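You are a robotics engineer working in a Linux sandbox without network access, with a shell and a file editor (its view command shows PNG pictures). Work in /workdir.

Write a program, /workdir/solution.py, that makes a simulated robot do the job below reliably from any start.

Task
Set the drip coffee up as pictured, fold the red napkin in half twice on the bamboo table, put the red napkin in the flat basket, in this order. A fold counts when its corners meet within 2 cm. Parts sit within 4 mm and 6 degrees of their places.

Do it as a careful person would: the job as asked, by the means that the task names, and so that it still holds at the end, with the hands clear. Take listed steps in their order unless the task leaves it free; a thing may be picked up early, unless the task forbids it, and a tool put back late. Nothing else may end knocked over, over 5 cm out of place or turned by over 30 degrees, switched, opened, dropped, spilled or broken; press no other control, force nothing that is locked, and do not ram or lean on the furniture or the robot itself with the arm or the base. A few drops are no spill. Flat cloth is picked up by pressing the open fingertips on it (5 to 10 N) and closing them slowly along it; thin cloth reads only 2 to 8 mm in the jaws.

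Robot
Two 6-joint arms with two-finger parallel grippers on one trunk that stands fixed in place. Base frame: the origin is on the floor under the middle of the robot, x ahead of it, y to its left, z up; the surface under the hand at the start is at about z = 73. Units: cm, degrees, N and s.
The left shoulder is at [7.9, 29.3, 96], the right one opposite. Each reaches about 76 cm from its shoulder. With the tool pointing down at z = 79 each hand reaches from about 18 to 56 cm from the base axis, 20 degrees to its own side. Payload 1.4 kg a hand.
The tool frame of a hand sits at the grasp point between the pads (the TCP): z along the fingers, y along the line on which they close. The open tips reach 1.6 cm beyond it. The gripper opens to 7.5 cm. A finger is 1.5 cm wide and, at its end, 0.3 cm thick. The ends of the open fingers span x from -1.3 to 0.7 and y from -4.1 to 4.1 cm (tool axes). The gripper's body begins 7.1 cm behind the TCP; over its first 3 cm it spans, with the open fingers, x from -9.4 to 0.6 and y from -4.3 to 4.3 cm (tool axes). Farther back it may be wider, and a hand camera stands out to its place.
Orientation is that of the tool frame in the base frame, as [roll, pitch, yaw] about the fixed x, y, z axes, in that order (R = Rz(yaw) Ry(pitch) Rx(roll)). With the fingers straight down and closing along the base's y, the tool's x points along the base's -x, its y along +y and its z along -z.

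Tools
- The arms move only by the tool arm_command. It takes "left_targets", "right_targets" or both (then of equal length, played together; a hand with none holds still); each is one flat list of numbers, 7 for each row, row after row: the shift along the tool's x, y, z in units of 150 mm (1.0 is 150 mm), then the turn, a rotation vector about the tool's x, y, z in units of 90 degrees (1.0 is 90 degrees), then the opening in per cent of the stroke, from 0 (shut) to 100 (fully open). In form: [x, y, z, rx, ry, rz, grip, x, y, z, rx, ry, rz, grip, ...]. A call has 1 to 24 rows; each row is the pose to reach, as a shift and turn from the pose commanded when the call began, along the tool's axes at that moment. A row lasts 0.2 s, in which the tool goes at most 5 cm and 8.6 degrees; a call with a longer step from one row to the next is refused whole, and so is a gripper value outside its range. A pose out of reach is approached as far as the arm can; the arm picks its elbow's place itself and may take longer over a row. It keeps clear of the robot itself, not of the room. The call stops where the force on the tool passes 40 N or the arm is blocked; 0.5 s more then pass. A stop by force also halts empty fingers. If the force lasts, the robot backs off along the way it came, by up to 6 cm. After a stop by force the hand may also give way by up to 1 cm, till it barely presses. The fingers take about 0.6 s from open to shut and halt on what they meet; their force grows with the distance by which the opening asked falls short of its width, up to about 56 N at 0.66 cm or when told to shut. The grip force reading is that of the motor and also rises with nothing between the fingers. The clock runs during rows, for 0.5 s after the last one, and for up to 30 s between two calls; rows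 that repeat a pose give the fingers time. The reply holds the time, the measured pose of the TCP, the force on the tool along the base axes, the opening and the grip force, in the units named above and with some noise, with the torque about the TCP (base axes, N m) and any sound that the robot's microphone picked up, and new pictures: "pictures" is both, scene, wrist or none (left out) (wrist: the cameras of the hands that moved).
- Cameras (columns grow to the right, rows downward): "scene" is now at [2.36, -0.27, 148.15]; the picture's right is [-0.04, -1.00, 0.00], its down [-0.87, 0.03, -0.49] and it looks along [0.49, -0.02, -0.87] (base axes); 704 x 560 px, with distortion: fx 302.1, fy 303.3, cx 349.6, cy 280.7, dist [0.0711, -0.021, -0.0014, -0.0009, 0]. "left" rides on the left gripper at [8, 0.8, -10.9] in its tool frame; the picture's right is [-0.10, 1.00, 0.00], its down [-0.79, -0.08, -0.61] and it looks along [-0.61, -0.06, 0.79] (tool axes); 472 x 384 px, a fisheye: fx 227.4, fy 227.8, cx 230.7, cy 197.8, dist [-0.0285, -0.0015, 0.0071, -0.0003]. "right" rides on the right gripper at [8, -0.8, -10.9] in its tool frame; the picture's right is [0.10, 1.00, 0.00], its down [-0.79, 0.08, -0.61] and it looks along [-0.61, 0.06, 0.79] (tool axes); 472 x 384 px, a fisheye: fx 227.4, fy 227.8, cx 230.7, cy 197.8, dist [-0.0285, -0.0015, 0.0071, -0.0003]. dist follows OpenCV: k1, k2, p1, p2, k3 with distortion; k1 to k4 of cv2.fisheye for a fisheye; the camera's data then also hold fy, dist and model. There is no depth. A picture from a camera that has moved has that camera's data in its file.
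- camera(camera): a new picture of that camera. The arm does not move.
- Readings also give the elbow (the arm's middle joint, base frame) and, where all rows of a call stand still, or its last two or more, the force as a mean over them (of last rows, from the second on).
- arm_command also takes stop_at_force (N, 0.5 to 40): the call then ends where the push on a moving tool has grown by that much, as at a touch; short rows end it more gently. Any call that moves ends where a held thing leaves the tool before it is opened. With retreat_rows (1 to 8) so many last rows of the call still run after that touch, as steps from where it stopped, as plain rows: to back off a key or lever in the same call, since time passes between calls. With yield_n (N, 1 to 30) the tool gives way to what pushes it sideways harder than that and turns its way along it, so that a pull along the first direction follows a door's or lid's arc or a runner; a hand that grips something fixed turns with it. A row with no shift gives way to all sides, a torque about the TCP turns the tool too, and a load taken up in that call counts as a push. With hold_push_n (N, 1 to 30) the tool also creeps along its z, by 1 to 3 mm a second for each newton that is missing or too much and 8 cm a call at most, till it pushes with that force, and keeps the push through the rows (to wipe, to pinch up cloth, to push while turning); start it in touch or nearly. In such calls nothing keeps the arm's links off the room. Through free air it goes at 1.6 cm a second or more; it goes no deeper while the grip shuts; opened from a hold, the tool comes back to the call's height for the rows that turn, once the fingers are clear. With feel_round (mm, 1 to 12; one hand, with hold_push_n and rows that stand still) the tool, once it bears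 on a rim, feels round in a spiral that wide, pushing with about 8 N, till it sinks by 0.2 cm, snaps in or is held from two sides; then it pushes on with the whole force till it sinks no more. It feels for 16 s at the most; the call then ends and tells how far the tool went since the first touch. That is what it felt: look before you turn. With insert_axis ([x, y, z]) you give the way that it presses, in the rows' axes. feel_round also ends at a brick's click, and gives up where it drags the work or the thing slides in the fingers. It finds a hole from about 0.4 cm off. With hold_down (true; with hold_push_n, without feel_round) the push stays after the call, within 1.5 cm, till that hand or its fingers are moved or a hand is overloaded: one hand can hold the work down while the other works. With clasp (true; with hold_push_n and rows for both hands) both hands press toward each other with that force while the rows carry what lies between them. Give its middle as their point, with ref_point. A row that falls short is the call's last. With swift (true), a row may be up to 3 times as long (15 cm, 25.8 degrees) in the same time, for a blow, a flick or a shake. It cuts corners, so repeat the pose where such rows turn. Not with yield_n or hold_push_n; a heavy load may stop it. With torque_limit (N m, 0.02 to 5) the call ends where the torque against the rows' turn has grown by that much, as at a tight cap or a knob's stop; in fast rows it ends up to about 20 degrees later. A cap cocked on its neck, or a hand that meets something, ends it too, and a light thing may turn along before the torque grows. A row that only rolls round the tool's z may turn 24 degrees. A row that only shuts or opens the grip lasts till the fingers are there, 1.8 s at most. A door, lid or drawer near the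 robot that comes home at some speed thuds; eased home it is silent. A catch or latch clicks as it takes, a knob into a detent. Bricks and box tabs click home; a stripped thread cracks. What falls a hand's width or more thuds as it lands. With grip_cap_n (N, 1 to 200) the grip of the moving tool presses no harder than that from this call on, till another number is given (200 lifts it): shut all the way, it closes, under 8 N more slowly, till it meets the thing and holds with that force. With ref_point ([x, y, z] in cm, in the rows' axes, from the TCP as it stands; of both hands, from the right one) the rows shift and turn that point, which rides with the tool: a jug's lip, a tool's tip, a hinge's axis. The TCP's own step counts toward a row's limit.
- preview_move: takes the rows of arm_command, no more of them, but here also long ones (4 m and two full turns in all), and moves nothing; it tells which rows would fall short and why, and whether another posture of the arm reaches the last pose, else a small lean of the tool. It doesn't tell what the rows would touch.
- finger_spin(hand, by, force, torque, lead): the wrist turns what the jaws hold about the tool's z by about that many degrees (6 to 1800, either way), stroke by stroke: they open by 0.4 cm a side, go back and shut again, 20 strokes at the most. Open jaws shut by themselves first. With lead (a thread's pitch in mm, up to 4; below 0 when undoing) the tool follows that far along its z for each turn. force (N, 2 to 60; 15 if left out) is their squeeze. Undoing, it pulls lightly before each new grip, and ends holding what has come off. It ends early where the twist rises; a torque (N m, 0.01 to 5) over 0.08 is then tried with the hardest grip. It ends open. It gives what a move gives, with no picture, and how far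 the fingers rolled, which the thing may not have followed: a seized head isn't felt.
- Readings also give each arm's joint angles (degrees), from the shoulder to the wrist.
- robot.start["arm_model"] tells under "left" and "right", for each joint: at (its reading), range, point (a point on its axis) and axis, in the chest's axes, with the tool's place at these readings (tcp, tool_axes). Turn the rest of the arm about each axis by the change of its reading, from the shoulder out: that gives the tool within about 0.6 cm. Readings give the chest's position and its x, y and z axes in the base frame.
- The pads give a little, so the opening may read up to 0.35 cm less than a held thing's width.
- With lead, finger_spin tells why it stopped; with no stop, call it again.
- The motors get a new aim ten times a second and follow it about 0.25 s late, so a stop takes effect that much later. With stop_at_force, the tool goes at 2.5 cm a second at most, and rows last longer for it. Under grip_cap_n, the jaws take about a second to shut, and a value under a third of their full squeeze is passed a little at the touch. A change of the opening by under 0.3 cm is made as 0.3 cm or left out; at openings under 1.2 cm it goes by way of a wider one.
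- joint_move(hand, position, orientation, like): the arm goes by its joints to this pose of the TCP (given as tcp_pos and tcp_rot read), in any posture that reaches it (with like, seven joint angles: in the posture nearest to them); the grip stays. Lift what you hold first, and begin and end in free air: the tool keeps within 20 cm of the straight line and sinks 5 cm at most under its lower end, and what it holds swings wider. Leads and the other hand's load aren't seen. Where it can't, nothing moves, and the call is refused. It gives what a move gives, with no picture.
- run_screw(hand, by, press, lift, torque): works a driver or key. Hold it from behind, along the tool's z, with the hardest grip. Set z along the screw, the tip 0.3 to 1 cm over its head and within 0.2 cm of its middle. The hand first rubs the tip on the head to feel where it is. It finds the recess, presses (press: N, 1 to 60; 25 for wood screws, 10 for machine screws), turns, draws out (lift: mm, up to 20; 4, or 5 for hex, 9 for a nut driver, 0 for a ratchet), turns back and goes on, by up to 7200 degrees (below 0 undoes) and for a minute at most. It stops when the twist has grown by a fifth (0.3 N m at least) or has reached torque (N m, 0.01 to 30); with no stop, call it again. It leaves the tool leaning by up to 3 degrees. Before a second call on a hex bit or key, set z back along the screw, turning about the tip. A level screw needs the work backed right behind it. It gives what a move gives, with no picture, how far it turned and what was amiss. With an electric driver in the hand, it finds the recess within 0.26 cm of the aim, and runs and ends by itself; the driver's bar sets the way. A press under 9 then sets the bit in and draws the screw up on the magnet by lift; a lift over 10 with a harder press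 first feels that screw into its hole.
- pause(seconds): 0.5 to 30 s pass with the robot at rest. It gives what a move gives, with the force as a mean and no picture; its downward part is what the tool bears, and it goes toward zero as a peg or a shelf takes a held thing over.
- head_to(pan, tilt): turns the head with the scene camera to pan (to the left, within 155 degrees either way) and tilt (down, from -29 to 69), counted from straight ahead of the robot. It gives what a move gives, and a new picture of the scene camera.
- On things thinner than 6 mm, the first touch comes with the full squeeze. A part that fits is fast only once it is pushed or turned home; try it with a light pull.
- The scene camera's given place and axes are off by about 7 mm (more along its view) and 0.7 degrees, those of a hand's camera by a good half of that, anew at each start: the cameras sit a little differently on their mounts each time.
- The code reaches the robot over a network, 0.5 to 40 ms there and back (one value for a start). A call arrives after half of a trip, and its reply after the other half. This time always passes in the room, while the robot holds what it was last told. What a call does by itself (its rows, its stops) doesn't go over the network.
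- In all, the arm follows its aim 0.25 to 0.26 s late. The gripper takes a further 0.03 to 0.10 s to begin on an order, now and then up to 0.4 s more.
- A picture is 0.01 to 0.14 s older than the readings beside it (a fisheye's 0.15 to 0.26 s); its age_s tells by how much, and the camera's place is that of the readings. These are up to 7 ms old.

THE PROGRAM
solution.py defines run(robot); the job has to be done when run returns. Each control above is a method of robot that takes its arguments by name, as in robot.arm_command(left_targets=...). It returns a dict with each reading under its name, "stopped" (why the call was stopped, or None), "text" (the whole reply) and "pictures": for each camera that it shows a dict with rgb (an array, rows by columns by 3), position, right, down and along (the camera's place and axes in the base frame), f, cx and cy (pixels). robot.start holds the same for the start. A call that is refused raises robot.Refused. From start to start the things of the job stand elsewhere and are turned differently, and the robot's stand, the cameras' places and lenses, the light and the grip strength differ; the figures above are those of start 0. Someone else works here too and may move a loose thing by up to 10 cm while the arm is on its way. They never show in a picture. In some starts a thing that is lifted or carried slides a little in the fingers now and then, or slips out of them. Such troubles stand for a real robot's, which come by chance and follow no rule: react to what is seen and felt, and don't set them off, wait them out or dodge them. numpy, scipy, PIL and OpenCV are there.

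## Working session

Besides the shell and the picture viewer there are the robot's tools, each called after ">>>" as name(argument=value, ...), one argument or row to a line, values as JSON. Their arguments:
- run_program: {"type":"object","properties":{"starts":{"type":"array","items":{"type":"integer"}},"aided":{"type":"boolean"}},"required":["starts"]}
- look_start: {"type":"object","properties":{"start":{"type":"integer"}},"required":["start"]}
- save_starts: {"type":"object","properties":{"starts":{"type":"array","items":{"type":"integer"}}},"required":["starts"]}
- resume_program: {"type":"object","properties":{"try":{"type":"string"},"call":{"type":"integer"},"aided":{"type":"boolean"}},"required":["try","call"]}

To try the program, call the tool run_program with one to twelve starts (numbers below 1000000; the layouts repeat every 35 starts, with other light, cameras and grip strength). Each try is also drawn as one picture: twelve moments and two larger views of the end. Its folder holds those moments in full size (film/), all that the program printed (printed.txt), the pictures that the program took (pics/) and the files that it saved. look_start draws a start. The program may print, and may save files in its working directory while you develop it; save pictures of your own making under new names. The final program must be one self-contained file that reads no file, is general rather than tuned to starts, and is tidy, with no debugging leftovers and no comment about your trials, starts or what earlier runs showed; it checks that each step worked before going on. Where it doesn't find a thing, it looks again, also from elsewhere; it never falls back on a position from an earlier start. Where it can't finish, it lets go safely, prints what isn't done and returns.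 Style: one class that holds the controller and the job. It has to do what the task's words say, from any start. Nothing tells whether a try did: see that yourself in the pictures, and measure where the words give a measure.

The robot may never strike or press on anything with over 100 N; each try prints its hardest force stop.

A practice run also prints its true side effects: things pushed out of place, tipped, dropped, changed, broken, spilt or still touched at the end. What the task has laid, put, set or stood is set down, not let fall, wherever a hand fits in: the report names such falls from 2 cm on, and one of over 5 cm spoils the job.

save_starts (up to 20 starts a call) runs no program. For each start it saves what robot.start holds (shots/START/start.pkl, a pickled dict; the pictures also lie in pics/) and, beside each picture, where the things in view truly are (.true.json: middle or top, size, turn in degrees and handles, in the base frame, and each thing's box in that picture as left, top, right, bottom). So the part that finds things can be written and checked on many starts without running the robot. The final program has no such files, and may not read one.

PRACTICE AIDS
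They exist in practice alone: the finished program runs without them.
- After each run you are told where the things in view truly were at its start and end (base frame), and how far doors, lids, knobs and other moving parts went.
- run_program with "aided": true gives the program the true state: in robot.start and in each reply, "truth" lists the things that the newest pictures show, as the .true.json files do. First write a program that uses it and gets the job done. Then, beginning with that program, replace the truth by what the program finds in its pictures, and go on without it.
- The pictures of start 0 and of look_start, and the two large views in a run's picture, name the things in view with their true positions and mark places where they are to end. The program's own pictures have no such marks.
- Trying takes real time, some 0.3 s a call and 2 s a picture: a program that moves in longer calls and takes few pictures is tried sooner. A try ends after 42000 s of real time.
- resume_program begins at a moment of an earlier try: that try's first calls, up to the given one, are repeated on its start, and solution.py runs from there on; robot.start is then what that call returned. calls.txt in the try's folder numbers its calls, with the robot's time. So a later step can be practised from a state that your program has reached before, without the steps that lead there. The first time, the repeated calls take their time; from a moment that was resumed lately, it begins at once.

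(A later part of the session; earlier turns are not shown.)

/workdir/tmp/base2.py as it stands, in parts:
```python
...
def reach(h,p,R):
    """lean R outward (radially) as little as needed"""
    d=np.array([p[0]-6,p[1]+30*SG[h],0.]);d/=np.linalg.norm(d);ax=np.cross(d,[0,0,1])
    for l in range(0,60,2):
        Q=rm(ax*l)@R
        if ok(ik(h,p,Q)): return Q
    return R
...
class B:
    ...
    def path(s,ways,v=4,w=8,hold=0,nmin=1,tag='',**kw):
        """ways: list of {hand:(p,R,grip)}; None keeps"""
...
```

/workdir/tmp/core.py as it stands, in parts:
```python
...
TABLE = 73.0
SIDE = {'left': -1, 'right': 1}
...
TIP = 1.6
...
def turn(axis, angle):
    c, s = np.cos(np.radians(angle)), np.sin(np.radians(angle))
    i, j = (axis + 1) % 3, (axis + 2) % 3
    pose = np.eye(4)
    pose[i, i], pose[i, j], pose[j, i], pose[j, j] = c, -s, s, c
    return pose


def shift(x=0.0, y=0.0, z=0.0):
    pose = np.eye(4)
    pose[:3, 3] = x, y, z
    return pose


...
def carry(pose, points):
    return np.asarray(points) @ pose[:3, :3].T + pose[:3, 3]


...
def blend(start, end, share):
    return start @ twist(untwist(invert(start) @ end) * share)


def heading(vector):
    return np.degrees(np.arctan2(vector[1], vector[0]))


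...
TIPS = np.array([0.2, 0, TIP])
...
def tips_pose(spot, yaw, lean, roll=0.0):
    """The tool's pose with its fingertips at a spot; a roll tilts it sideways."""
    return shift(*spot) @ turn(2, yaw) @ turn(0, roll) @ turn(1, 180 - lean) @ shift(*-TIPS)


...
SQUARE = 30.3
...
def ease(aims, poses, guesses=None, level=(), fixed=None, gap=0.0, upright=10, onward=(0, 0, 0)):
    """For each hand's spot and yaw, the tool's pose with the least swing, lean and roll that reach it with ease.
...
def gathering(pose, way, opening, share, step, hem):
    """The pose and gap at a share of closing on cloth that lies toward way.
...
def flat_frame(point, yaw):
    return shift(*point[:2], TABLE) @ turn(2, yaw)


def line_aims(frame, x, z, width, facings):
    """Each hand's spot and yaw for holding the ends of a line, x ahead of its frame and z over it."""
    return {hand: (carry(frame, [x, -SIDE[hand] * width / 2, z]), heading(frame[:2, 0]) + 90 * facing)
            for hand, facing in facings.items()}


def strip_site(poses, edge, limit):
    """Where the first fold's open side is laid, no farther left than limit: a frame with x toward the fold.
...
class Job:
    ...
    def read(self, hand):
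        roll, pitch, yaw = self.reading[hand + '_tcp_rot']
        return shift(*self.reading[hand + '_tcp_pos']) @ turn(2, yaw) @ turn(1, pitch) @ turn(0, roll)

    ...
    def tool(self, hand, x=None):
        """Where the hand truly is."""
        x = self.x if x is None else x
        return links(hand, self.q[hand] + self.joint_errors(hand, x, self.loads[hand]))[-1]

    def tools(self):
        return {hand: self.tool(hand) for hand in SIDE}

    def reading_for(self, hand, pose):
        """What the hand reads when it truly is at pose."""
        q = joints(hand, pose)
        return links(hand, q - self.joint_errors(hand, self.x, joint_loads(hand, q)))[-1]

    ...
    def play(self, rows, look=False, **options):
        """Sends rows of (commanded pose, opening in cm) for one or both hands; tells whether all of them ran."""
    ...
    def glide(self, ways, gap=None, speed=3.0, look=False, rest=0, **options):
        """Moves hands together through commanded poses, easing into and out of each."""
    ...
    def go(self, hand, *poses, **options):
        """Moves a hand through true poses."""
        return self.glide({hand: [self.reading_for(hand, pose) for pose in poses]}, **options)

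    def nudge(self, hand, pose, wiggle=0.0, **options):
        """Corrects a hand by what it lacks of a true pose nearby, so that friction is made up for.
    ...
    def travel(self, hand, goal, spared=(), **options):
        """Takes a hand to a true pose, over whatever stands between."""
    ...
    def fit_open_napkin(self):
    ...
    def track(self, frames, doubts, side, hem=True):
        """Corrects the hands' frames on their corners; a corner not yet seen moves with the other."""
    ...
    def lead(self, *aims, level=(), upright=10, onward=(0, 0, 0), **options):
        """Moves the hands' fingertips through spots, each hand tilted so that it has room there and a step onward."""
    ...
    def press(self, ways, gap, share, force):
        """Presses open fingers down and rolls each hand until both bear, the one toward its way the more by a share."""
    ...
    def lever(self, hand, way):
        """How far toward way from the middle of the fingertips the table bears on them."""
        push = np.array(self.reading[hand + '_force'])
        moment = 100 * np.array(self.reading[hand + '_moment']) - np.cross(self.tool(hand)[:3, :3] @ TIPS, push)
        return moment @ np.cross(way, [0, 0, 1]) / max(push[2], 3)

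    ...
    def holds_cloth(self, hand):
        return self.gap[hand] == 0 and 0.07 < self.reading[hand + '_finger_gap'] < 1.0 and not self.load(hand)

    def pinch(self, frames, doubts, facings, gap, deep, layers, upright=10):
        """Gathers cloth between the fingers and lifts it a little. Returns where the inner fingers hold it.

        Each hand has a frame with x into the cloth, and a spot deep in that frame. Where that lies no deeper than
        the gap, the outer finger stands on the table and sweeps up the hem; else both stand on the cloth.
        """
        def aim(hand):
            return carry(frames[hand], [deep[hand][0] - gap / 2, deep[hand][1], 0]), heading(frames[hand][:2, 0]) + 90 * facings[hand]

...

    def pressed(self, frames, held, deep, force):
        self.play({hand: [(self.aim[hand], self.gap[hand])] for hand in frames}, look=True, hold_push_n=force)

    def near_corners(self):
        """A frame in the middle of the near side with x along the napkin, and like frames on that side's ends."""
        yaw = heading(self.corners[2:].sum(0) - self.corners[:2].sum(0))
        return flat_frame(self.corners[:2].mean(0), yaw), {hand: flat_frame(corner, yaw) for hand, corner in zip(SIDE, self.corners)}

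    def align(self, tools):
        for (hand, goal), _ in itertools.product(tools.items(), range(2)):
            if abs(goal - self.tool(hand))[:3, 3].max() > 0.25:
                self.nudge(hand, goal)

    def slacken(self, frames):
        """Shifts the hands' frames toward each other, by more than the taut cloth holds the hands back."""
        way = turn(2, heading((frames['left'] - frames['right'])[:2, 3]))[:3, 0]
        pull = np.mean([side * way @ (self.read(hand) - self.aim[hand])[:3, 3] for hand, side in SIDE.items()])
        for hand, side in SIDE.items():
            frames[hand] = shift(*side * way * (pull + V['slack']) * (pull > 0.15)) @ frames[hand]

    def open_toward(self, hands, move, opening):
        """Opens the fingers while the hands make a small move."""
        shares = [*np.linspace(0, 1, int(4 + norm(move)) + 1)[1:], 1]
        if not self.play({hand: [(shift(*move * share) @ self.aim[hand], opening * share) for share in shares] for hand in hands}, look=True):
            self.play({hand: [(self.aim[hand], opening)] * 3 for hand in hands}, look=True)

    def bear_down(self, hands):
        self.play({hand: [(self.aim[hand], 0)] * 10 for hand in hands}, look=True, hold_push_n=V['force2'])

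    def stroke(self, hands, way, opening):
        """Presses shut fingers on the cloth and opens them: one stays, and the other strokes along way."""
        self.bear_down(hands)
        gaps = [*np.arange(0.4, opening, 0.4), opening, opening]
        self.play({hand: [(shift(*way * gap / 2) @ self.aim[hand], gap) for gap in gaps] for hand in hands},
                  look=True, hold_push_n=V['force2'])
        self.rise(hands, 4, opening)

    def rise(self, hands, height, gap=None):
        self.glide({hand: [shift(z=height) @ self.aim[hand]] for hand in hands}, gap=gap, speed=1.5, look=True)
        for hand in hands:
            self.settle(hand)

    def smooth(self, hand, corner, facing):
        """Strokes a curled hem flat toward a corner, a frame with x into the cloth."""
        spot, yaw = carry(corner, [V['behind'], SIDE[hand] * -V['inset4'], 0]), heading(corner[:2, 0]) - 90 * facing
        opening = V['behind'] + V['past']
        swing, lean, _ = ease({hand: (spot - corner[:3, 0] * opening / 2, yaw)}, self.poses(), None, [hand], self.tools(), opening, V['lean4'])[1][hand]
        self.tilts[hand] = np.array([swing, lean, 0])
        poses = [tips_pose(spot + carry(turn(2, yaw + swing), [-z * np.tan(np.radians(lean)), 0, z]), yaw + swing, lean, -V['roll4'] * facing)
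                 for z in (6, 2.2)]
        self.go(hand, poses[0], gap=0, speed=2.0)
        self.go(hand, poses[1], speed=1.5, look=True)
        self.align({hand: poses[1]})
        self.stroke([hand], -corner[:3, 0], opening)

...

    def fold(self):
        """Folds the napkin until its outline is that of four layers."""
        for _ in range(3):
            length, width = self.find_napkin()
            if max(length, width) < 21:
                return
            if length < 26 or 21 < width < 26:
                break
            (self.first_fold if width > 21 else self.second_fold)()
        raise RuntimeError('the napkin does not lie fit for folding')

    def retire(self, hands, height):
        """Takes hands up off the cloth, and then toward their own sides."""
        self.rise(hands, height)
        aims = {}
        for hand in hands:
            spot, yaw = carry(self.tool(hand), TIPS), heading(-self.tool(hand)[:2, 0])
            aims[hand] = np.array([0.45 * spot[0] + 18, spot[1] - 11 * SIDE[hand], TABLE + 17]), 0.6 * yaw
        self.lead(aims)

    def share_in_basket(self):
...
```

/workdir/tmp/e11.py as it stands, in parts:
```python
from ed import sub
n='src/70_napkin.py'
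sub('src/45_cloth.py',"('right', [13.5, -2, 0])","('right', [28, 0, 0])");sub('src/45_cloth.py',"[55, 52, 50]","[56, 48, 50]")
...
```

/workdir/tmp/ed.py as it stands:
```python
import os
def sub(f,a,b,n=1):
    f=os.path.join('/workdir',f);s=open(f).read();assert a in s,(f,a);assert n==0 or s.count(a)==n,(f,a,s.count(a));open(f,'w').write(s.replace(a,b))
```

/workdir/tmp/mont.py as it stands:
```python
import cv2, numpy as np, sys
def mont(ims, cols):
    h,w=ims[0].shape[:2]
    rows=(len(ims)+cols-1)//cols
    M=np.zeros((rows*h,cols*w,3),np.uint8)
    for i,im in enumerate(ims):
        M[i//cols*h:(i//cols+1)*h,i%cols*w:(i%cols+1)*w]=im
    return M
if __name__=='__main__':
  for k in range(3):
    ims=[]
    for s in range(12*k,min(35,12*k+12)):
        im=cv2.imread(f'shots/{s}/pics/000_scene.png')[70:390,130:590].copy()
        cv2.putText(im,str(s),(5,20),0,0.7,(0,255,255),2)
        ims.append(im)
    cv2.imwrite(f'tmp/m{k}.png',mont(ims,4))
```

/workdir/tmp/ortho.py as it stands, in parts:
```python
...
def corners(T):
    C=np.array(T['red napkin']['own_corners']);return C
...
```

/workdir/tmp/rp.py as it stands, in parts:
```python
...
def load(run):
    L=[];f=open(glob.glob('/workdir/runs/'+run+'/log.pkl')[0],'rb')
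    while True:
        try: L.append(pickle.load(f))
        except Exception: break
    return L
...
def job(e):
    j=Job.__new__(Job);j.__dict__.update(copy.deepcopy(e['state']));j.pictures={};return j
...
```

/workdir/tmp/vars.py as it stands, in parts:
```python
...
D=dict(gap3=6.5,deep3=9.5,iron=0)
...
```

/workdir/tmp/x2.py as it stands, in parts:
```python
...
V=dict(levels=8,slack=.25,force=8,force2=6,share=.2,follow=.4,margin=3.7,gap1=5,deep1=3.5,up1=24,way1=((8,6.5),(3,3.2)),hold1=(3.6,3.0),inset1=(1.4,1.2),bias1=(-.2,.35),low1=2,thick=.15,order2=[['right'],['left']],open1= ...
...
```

View /workdir/tmp/a.png

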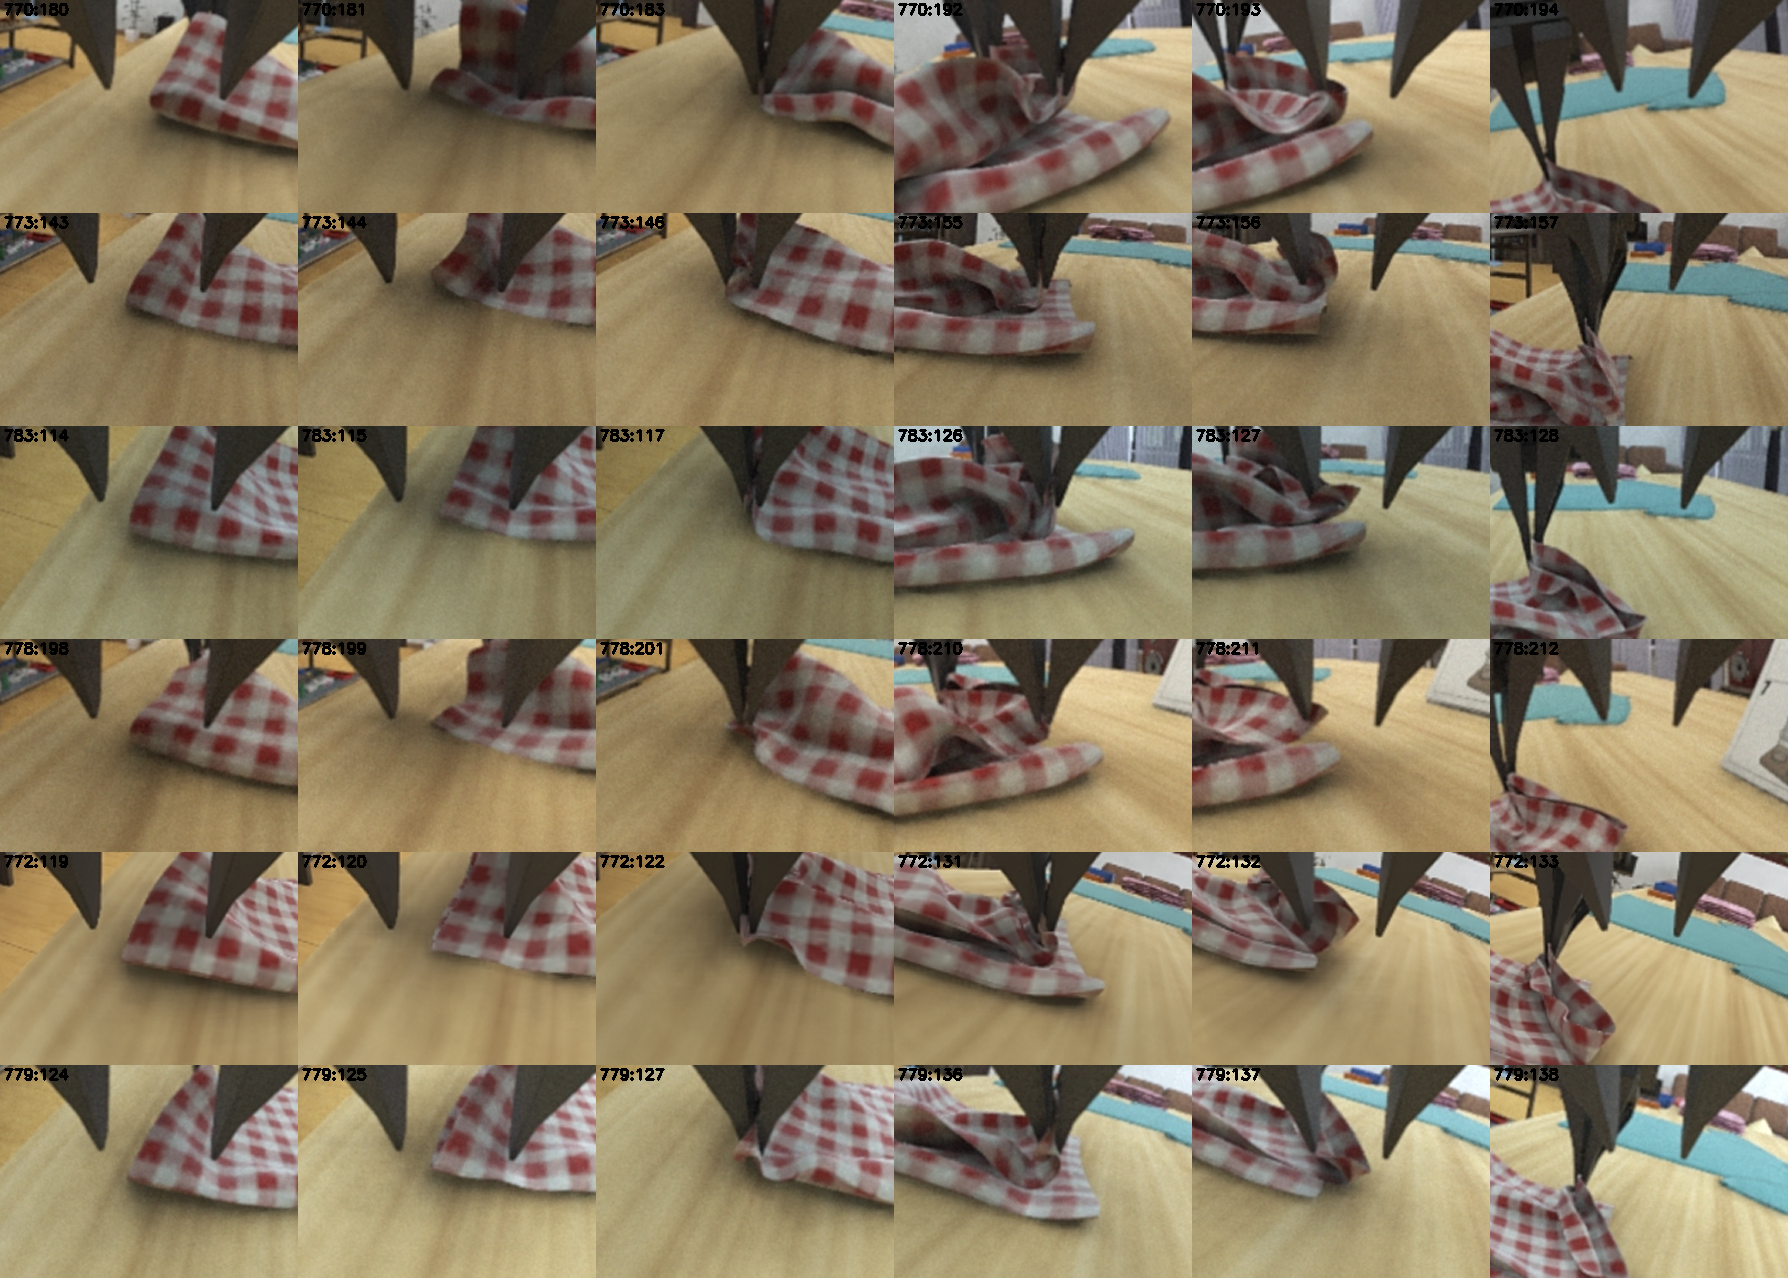

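```bash
cd /workdir/tmp; cat > /tmp/e.py <<'E'
import sys;sys.path.insert(0,'/workdir/tmp')
from ed import sub
f='src/70_napkin.py'
s=open('/workdir/'+f).read()
a=s.index('    def pinch(');b=s.index('    def pressed(')
s=s[:a]+'''    def pinch(self, frames, doubts, facings, gap, deep, layers, upright=10, skew=0):
        """Gathers cloth between the fingers and lifts it a little. Returns where the inner fingers hold it.

        Each hand has a frame on a corner, with x into the cloth, and a spot deep in that frame for its inner finger.
        The outer one stands on the table and sweeps up the hem. With a skew, both close across the corner.
        """
        def way(hand):
            return (frames[hand] @ turn(2, skew))[:3, 0]

        def aim(hand):
            return carry(frames[hand], [*deep[hand], 0]) - way(hand) * gap / 2, heading(way(hand)) + 90 * facings[hand]

        def over(hand, z):
            (spot, yaw), (swing, lean, _) = aim(hand), self.tilts[hand]
            back = z * np.tan(np.radians(lean)) + 0.012 * lean
            return tips_pose(spot + carry(turn(2, yaw + swing), [-back, 0, z]), yaw + swing, lean, -(1 + 0.8 * layers) * hem * facings[hand])

        def tilt(guesses):
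            self.tilts.update(ease({hand: aim(hand) for hand in frames}, self.poses(), guesses, frames, self.tools(), gap, upright)[1])

        height, hem = 0.5 * layers - 0.3, not skew
        tilt(None)
        for hand in frames:
            self.travel(hand, over(hand, 9), gap=gap, look=True)
        for z in (height + 4, height + 1):
            self.track(frames, doubts, 1, layers < 4)
            tilt(self.tilts)
            self.glide({hand: [self.reading_for(hand, over(hand, z))] for hand in frames}, speed=2.0, look=True)
        self.anchor.pop('napkin', None)
        self.track(frames, doubts, 1, layers < 4)
        if max(doubts.values()) >= 6:
            raise RuntimeError("the napkin's corner is not where it was")
        for hand, _ in itertools.product(frames, range(2)):
            if norm((over(hand, height + 0.7) - self.tool(hand))[:2, 3]) > 0.2:
                self.nudge(hand, over(hand, height + 0.7))
        held = {hand: deep[hand] + (carry(self.tool(hand), TIPS) - carry(over(hand, height + 0.7), TIPS)) @ frame[:3, :2]
                for hand, frame in frames.items()}
        self.press({hand: way(hand) for hand in frames}, gap, V['share'] * hem, V['force'])
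        self.pressed(frames, held, deep, V['force'])
        for _ in range(4):
            gaps = {hand: self.reading[hand + '_finger_gap'] for hand in frames}
            shares = [*np.linspace(0, 1, int(max(gaps.values()) / 0.35) + 2)[1:], 1, 1]
            if self.play({hand: [gathering(self.aim[hand], way(hand), gaps[hand], share, V['thick'] * (layers - 1), hem) for share in shares]
                          for hand in frames}, look=True, hold_push_n=V['force']):
                break
        self.rise(frames, 3, 0)
        if not all(map(self.holds_cloth, frames)):
            raise RuntimeError('the fingers did not catch the napkin')
        return held

'''+s[b:]
a=s.index('    def smooth(');b=s.index('    def fold(self)')
s=s[:a]+'''    def touch(self, spots, yaw, reach):
        """Brings shut fingertips down over spots, leaning as little as lets them move on by reach."""
        aims = {hand: (spot + reach, yaw[hand]) for hand, spot in spots.items()}
        self.tilts.update(ease(aims, self.poses(), None, spots, self.tools(), 3, V['lean4'])[1])
        for z in (6, 2.2):
            poses = {}
            for hand, spot in spots.items():
                swing, lean, _ = self.tilts[hand]
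                poses[hand] = tips_pose(spot + carry(turn(2, yaw[hand] + swing), [-z * np.tan(np.radians(lean)), 0, z]), yaw[hand] + swing, lean,
                                        V['roll4'] * np.sign(np.cross(turn(2, yaw[hand])[:3, 0], reach)[2]) * -1)
            self.glide({hand: [self.reading_for(hand, pose)] for hand, pose in poses.items()}, gap=0, speed=2.0, look=z < 3)
        self.align(poses)

    def smooth(self, hand, corner, inset, facing):
        """Strokes a creased hem flat toward a corner, a frame with x into the cloth."""
        opening = V['behind'] + V['past']
        self.touch({hand: carry(corner, [V['behind'], inset, 0])}, {hand: heading(corner[:2, 0]) + 90 * facing}, -corner[:3, 0] * opening / 2)
        self.stroke([hand], -corner[:3, 0], opening)

    def draw_back(self):
        """Slides the open napkin away from the table's edge and the trunk until there is room to pinch its near hem."""
        start, _ = self.near_corners()
        way = start[:3, 0] * (max(self.edge + V['room1'], V['near1']) - self.corners[:2, 0].min())
        if way[0] > 1.5:
            aims = line_aims(start, 13, 0, 22, {'left': -0.5, 'right': 0.5})
            self.lead(line_aims(start, 11, 12, 26, {'left': -0.5, 'right': 0.5}), gap=0)
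            self.touch({hand: spot for hand, (spot, _) in aims.items()}, {hand: yaw for hand, (_, yaw) in aims.items()}, way)
            self.bear_down(SIDE)
            self.glide({hand: [shift(*way) @ self.aim[hand]] for hand in SIDE}, speed=0.8, hold_push_n=V['force2'])
            self.rise(SIDE, 8)
            self.corners += way
            self.anchor.pop('napkin', None)

    def first_fold(self):
        """Lifts the napkin by its near corners, lays its lower half down and the upper half back on it."""
        def aims(frame, x, z):
            return line_aims(frame, x, z, width, facings)

        def over(x, z):
            return {hand: (carry(frame, [V['hold1'][hand == 'right'] + x, held[hand][1] + V['bias1'][hand == 'right'], z]), heading(site[:2, 0]) + 90) for hand, frame in ends.items()}

        self.fit_open_napkin()
        self.draw_back()
        facings, site = {'left': 1, 'right': 1}, strip_site(self.poses(), self.edge, self.corners[:, 1].max())
        start, frames = self.near_corners()
        lean = ease(line_aims(site, 4, 3, 27.5, facings), self.poses(), None, SIDE)[1]['left'][1]
        held = self.pinch(frames, dict.fromkeys(SIDE, 4), facings, V['gap1'],
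                          {hand: (V['deep1'], SIDE[hand] * inset) for hand, inset in zip(SIDE, V['inset1'])}, 1, np.clip(lean - 5, 10, V['up1']))
        width, hang = norm(self.corners[0] - self.corners[1]) + held['left'][1] - held['right'][1], SQUARE - 2.6
        self.lead(aims(start, 4, 6), aims(start, 7, 17), aims(start, 9, hang + 2), speed=2.0, look=True)
        self.lead(*(aims(blend(start @ shift(9), site @ shift(-2), share), 0, hang + 2) for share in (0.25, 0.5, 0.75, 1)), speed=2.0, look=True)
        self.lead(aims(site, 3.5, hang - 3), aims(site, 10, hang - 10), aims(site, 17, hang - 17), speed=1.5, look=True)
        ends = {hand: site @ shift(y=-SIDE[hand] * SQUARE / 2) for hand in SIDE}
        doubts = dict.fromkeys(SIDE, 6)
        for x, z in (*V['way1'], (0, V['low1'])):
            self.track(ends, doubts, 1)
            self.lead(over(x, z), level=SIDE if z < 5 else (), speed=1.5, look=True)
        self.slacken(ends)
        self.align(self.lead(over(0, V['low1']), level=SIDE, speed=1.0))
        self.open_toward(SIDE, -site[:3, 0] * V['fore1'], V['open1'])
        self.retire(SIDE, 6, ['left'])
        self.smooth('right', ends['right'], V['inset5'], 1)
        self.retire(['right'], 4)

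    def second_fold(self):
        """Lifts the strip's near end over to its far end, and smooths the pinched hem down."""
        def over(x, z, hands=SIDE):
            return {hand: (carry(ends[hand], [held[hand][0] - x, span * (hand == 'right') - held['left'][1] - V['out2'], z]),
                           heading(start[:2, 0]) + 90 * facings[hand]) for hand in hands}

        facings, held, tips = {'left': -1, 'right': 1}, {}, {}
        start, frames = self.near_corners()
        for hand, inset in zip(SIDE, V['inset2']):
            held |= self.pinch({hand: frames[hand]}, {hand: 5}, facings, V['gap2'], {hand: (V['deep2'], SIDE[hand] * inset)}, 2, V['up2'])
            tips[hand] = carry(self.tool(hand), TIPS)
            if hand == 'left':
                self.go(hand, tips_pose([*tips[hand][:2], TABLE + V['wait2']], heading(start[:2, 0]) - 90, V['lean2']), speed=2.0)
        span = (tips['left'] - tips['right']) @ start[:3, 1] - V['loose2']
        back = max(self.corners[2:, 0].mean() - max(V['far'], self.edge + 18), 0)
        ends = dict.fromkeys(SIDE, flat_frame(self.corners[3] - back * start[:3, 0], heading(start[:2, 0]) + 180))
        self.lead(over(-20.5, 6), over(-17.5, 10), over(-11, 11), speed=1.5, look=True)
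        doubts, style = {'left': 7}, dict(level=['left'], upright=V['up3'], onward=start[:3, 0] * V['fore2'])
        for x, z in (*V['way2'], (V['over2'], V['low2'])):
            self.track(ends, doubts, -1)
            ends['right'] = ends['left']
            self.lead(over(x, z), **style, speed=1.5, look=True)
        self.slacken(ends)
        for hand in ('right', 'left'):
            self.align(self.lead(over(V['over2'], V['low2'], [hand]), **style, speed=1.5, look=True))
            self.open_toward([hand], style['onward'], V['open2'])
            self.retire([hand], 7, {hand} - {'left'})
        self.smooth('left', ends['left'], V['inset4'], 1)
        self.retire(['left'], 4)

'''+s[b:]
open('/workdir/'+f,'w').write(s)
sub(f,'''    def retire(self, hands, height):
        """Takes hands up off the cloth, and then toward their own sides."""
        self.rise(hands, height)
        aims = {}
        for hand in hands:''','''    def retire(self, hands, height, leaving=None):
        """Takes hands up off the cloth, and then those that are leaving toward their own sides."""
        self.rise(hands, height)
        aims = {}
        for hand in hands if leaving is None else leaving:''')
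sub(f,'''0.6 * yaw
        self.lead(aims)''','''0.6 * yaw
        if aims:
            self.lead(aims)''')
sub(f,"heading((frames['left'] - frames['right'])[:2, 3])","heading((self.tool('left') - self.tool('right'))[:2, 3])")
sub(f,"way = turn(2, heading((self.tool('left') - self.tool('right'))[:2, 3]))[:3, 0]","way = turn(2, heading(carry(self.tool('left'), TIPS) - carry(self.tool('right'), TIPS)))[:3, 0]")
sub(f,"0.07 < self.reading[hand + '_finger_gap'] < 1.0","0.07 < self.reading[hand + '_finger_gap'] < 2.0")
E
python3 /tmp/e.py; python3 - <<'E'
import sys;sys.path.insert(0,'/workdir/tmp')
from core import *
# sign check: old smooth used yaw=h-90*facing(-1)=h+90, roll=+2.5 -> which finger is lower? way=-x
T=tips_pose([0,0,0],90,0,2.5);print('old: finger toward -x z',[carry(T,[0,s,TIP]).round(2) for s in (3,-3)])
print('new roll',2.5*np.sign(np.cross(turn(2,90)[:3,0],[-1,0,0])[2])*-1)
E
grep -n "def heading" -A3 core.py
```

```text
old: finger toward -x z [array([-3.  ,  0.2 ,  0.13]), array([ 3.  ,  0.2 , -0.13])]
new roll -2.5
68:def heading(vector):
69-    return np.degrees(np.arctan2(vector[1], vector[0]))
70-
71-
```

```bash
cd /workdir/tmp; cat > h6.py <<'E'
# strokes: lever (+ = front finger bears), believed roll (+ = front higher), lean, corner moves
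from rp import *
for run in sys.argv[1:]:
  for d in sorted(glob.glob('/workdir/runs/'+run+'*')):
    L=load(d.split('/')[-1])
    for i,e in enumerate(L):
        if e['where'].endswith('smooth>stroke'):
            h=e['cam'];j=job(e);b=job(L[i-1]);a=job(L[i-2]);T=j.tool(h);w=carry(T,TIPS)-carry(b.tool(h),TIPS);y=T[:3,1]*np.sign(T[:3,1]@w);w=np.append(y[:2],0)/norm(y[:2])
            C=lambda k:np.array(L[k]['state']['truth']['red napkin']['own_corners'])
            R=turn(2,heading(w))[:3,:3];D=(C(i+1)-C(i-2))@R;rear=(carry(T,TIPS)-w*j.reading[h+'_finger_gap']/2-carry(b.tool(h),TIPS))@R
            print(d[-3:],e['where'][:3],'lever %5.2f roll %4.1f lean %2.0f F'%(j.lever(h,w)/j.reading[h+'_finger_gap']*2,np.degrees(y[2]),np.degrees(np.arccos(-T[2,2]))),(np.array(j.reading[h+'_force'])@R).round(),'rear',rear[:2].round(1),'slip',((carry(b.tool(h),TIPS)-carry(a.tool(h),TIPS))@R)[:2].round(1),*['%d:%4.1f,%4.1f'%(k,*D[k,:2]) for k in (3,0,1,2)])
E
python3 h6.py 038 037
```

```text
770 sec lever -0.96 roll  2.4 lean  4 F [-1. -1.  6.] rear [-0.2 -0.2] slip [ 0.1 -0.2] 3:-0.3,-0.2 0:-0.2,-0.2 1:-0.5, 0.2 2: 0.9, 0.2
772 sec lever -0.78 roll  2.8 lean  5 F [-2.  1.  7.] rear [-0.3 -0.4] slip [ 0.1 -0.3] 3:-0.5,-0.0 0: 1.0,-0.5 1: 2.2,-0.6 2: 3.0,-0.9
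773 sec lever -1.07 roll  2.4 lean  4 F [-1. -1.  6.] rear [-0.3 -0.2] slip [-0.1 -0.1] 3:-0.6,-0.1 0:-0.6,-0.1 1:-0.6, 0.2 2:-0.5, 0.4
776 sec lever -0.86 roll  2.4 lean  5 F [-2. -0.  7.] rear [-0.2 -0.5] slip [-0.2  0.1] 3:-0.4,-0.3 0:-0.4,-0.2 1:-0.3,-0.3 2:-0.1, 0.4
777 sec lever -0.87 roll  2.1 lean  5 F [-2.  1.  8.] rear [-0.5 -0.3] slip [ 0.  -0.2] 3: 0.0,-0.3 0: 0.1,-0.2 1: 0.3, 0.0 2: 6.5, 2.2
778 sec lever -0.96 roll  2.2 lean  4 F [-1.  0.  6.] rear [-0.4 -0.1] slip [ 0.1 -0.2] 3:-0.5, 0.1 0:-0.4, 0.2 1: 1.6, 1.0 2: 0.2, 0.4
779 sec lever -0.90 roll  2.6 lean  4 F [-2.  1.  6.] rear [-0.3 -0.5] slip [-0.  -0.2] 3:-0.5,-0.4 0:-0.4,-0.2 1:-0.3,-0.3 2: 1.0,-0.2
783 sec lever -0.99 roll  3.1 lean  5 F [-1. -1.  6.] rear [-0.2 -0.3] slip [ 0.1 -0.3] 3:-0.4,-0.0 0:-0.4,-0.0 1:-0.3, 0.9 2: 1.5,-0.6
786 sec lever -0.73 roll  2.7 lean  5 F [-5.  2.  7.] rear [-0.3 -0.4] slip [-0.1 -0.2] 3:-0.4,-0.3 0:-0.3,-0.2 1:-0.4,-0.2 2: 1.9,-1.2
792 sec lever -0.94 roll  2.6 lean  4 F [-1.  0.  4.] rear [-0.3 -0.4] slip [-0.1 -0.3] 3:-0.4,-0.2 0:-0.3,-0.2 1: 0.2,-0.1 2:-0.2,-0.1
796 sec lever -1.05 roll  2.4 lean  5 F [-2.  1.  5.] rear [-0.1 -0.3] slip [ 0.  -0.2] 3:-0.3,-0.2 0:-0.1, 0.1 1: 0.6, 0.0 2: 1.2, 0.5
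799 sec lever -0.88 roll  2.8 lean  5 F [-1.  0.  7.] rear [-0.2 -0.2] slip [ 0.1 -0.1] 3:-0.3,-0.1 0:-0.1,-0.1 1:-0.9, 0.4 2: 3.2, 1.5
736 sec lever -1.05 roll  2.3 lean  5 F [-2.  0.  7.] rear [-0.4 -0.3] slip [ 0.  -0.1] 3:-0.6,-0.0 0:-0.5, 0.1 1:-0.5, 0.1 2: 0.8,-0.1
737 sec lever -0.92 roll  2.4 lean  4 F [-2.  0.  7.] rear [-0.3 -0.2] slip [-0.2 -0.3] 3:-0.5,-0.1 0:-0.7, 0.3 1:-0.6,-0.0 2: 0.4, 0.6
740 sec lever -0.74 roll  2.4 lean  4 F [-3.  1.  7.] rear [-0.3 -0.3] slip [-0.2  0.2] 3:-0.4,-0.0 0:-0.4, 0.2 1:-0.8, 0.8 2:-0.3, 0.7
741 sec lever -0.80 roll  2.2 lean  4 F [-2. -0.  8.] rear [-0.3 -0.2] slip [-0.2  0.1] 3:-0.6, 0.1 0:-0.4, 0.2 1:-0.3, 0.1 2: 0.1, 0.2
742 sec lever -0.76 roll  2.5 lean  5 F [-2. -0.  7.] rear [-0.3 -0.3] slip [-0.2  0. ] 3:-0.6, 0.0 0:-0.5, 0.3 1:-0.7, 0.4 2: 2.0, 0.9
744 sec lever -0.94 roll  2.7 lean  8 F [-1.  1.  6.] rear [-0.2 -0.7] slip [-0.1 -0.2] 3:-0.5,-0.5 0:-0.7,-0.3 1:-0.4,-0.4 2: 0.0,-0.4
747 sec lever -0.89 roll  2.5 lean  4 F [-2.  0.  6.] rear [-0.3 -0.2] slip [-0.1 -0. ] 3:-0.4,-0.1 0:-0.4, 0.0 1:-0.3, 0.1 2: 0.1,-0.0
751 sec lever -0.82 roll  2.2 lean  4 F [-2.  1.  6.] rear [-0.3 -0.3] slip [-0.1 -0. ] 3:-0.5,-0.1 0:-0.4, 0.1 1:-0.6, 0.2 2: 0.8, 1.2
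752 sec lever -1.09 roll  2.0 lean  4 F [-2.  1.  6.] rear [-0.4 -0.4] slip [-0.2 -0. ] 3:-0.7, 0.0 0:-0.7, 0.1 1:-0.6, 0.1 2:-0.5, 0.3
756 sec lever -0.91 roll  2.4 lean  5 F [-3.  0.  7.] rear [-0.3 -0.3] slip [ 0.2 -0.3] 3:-0.4, 0.1 0:-0.3, 0.3 1:-0.2, 0.3 2: 2.4, 0.7
758 sec lever -1.09 roll  2.5 lean  4 F [-1.  1.  5.] rear [-0.2 -0.4] slip [ 0.  -0.3] 3:-0.3,-0.5 0:-0.2, 0.1 1:-0.3,-0.1 2: 0.7,-0.5
```

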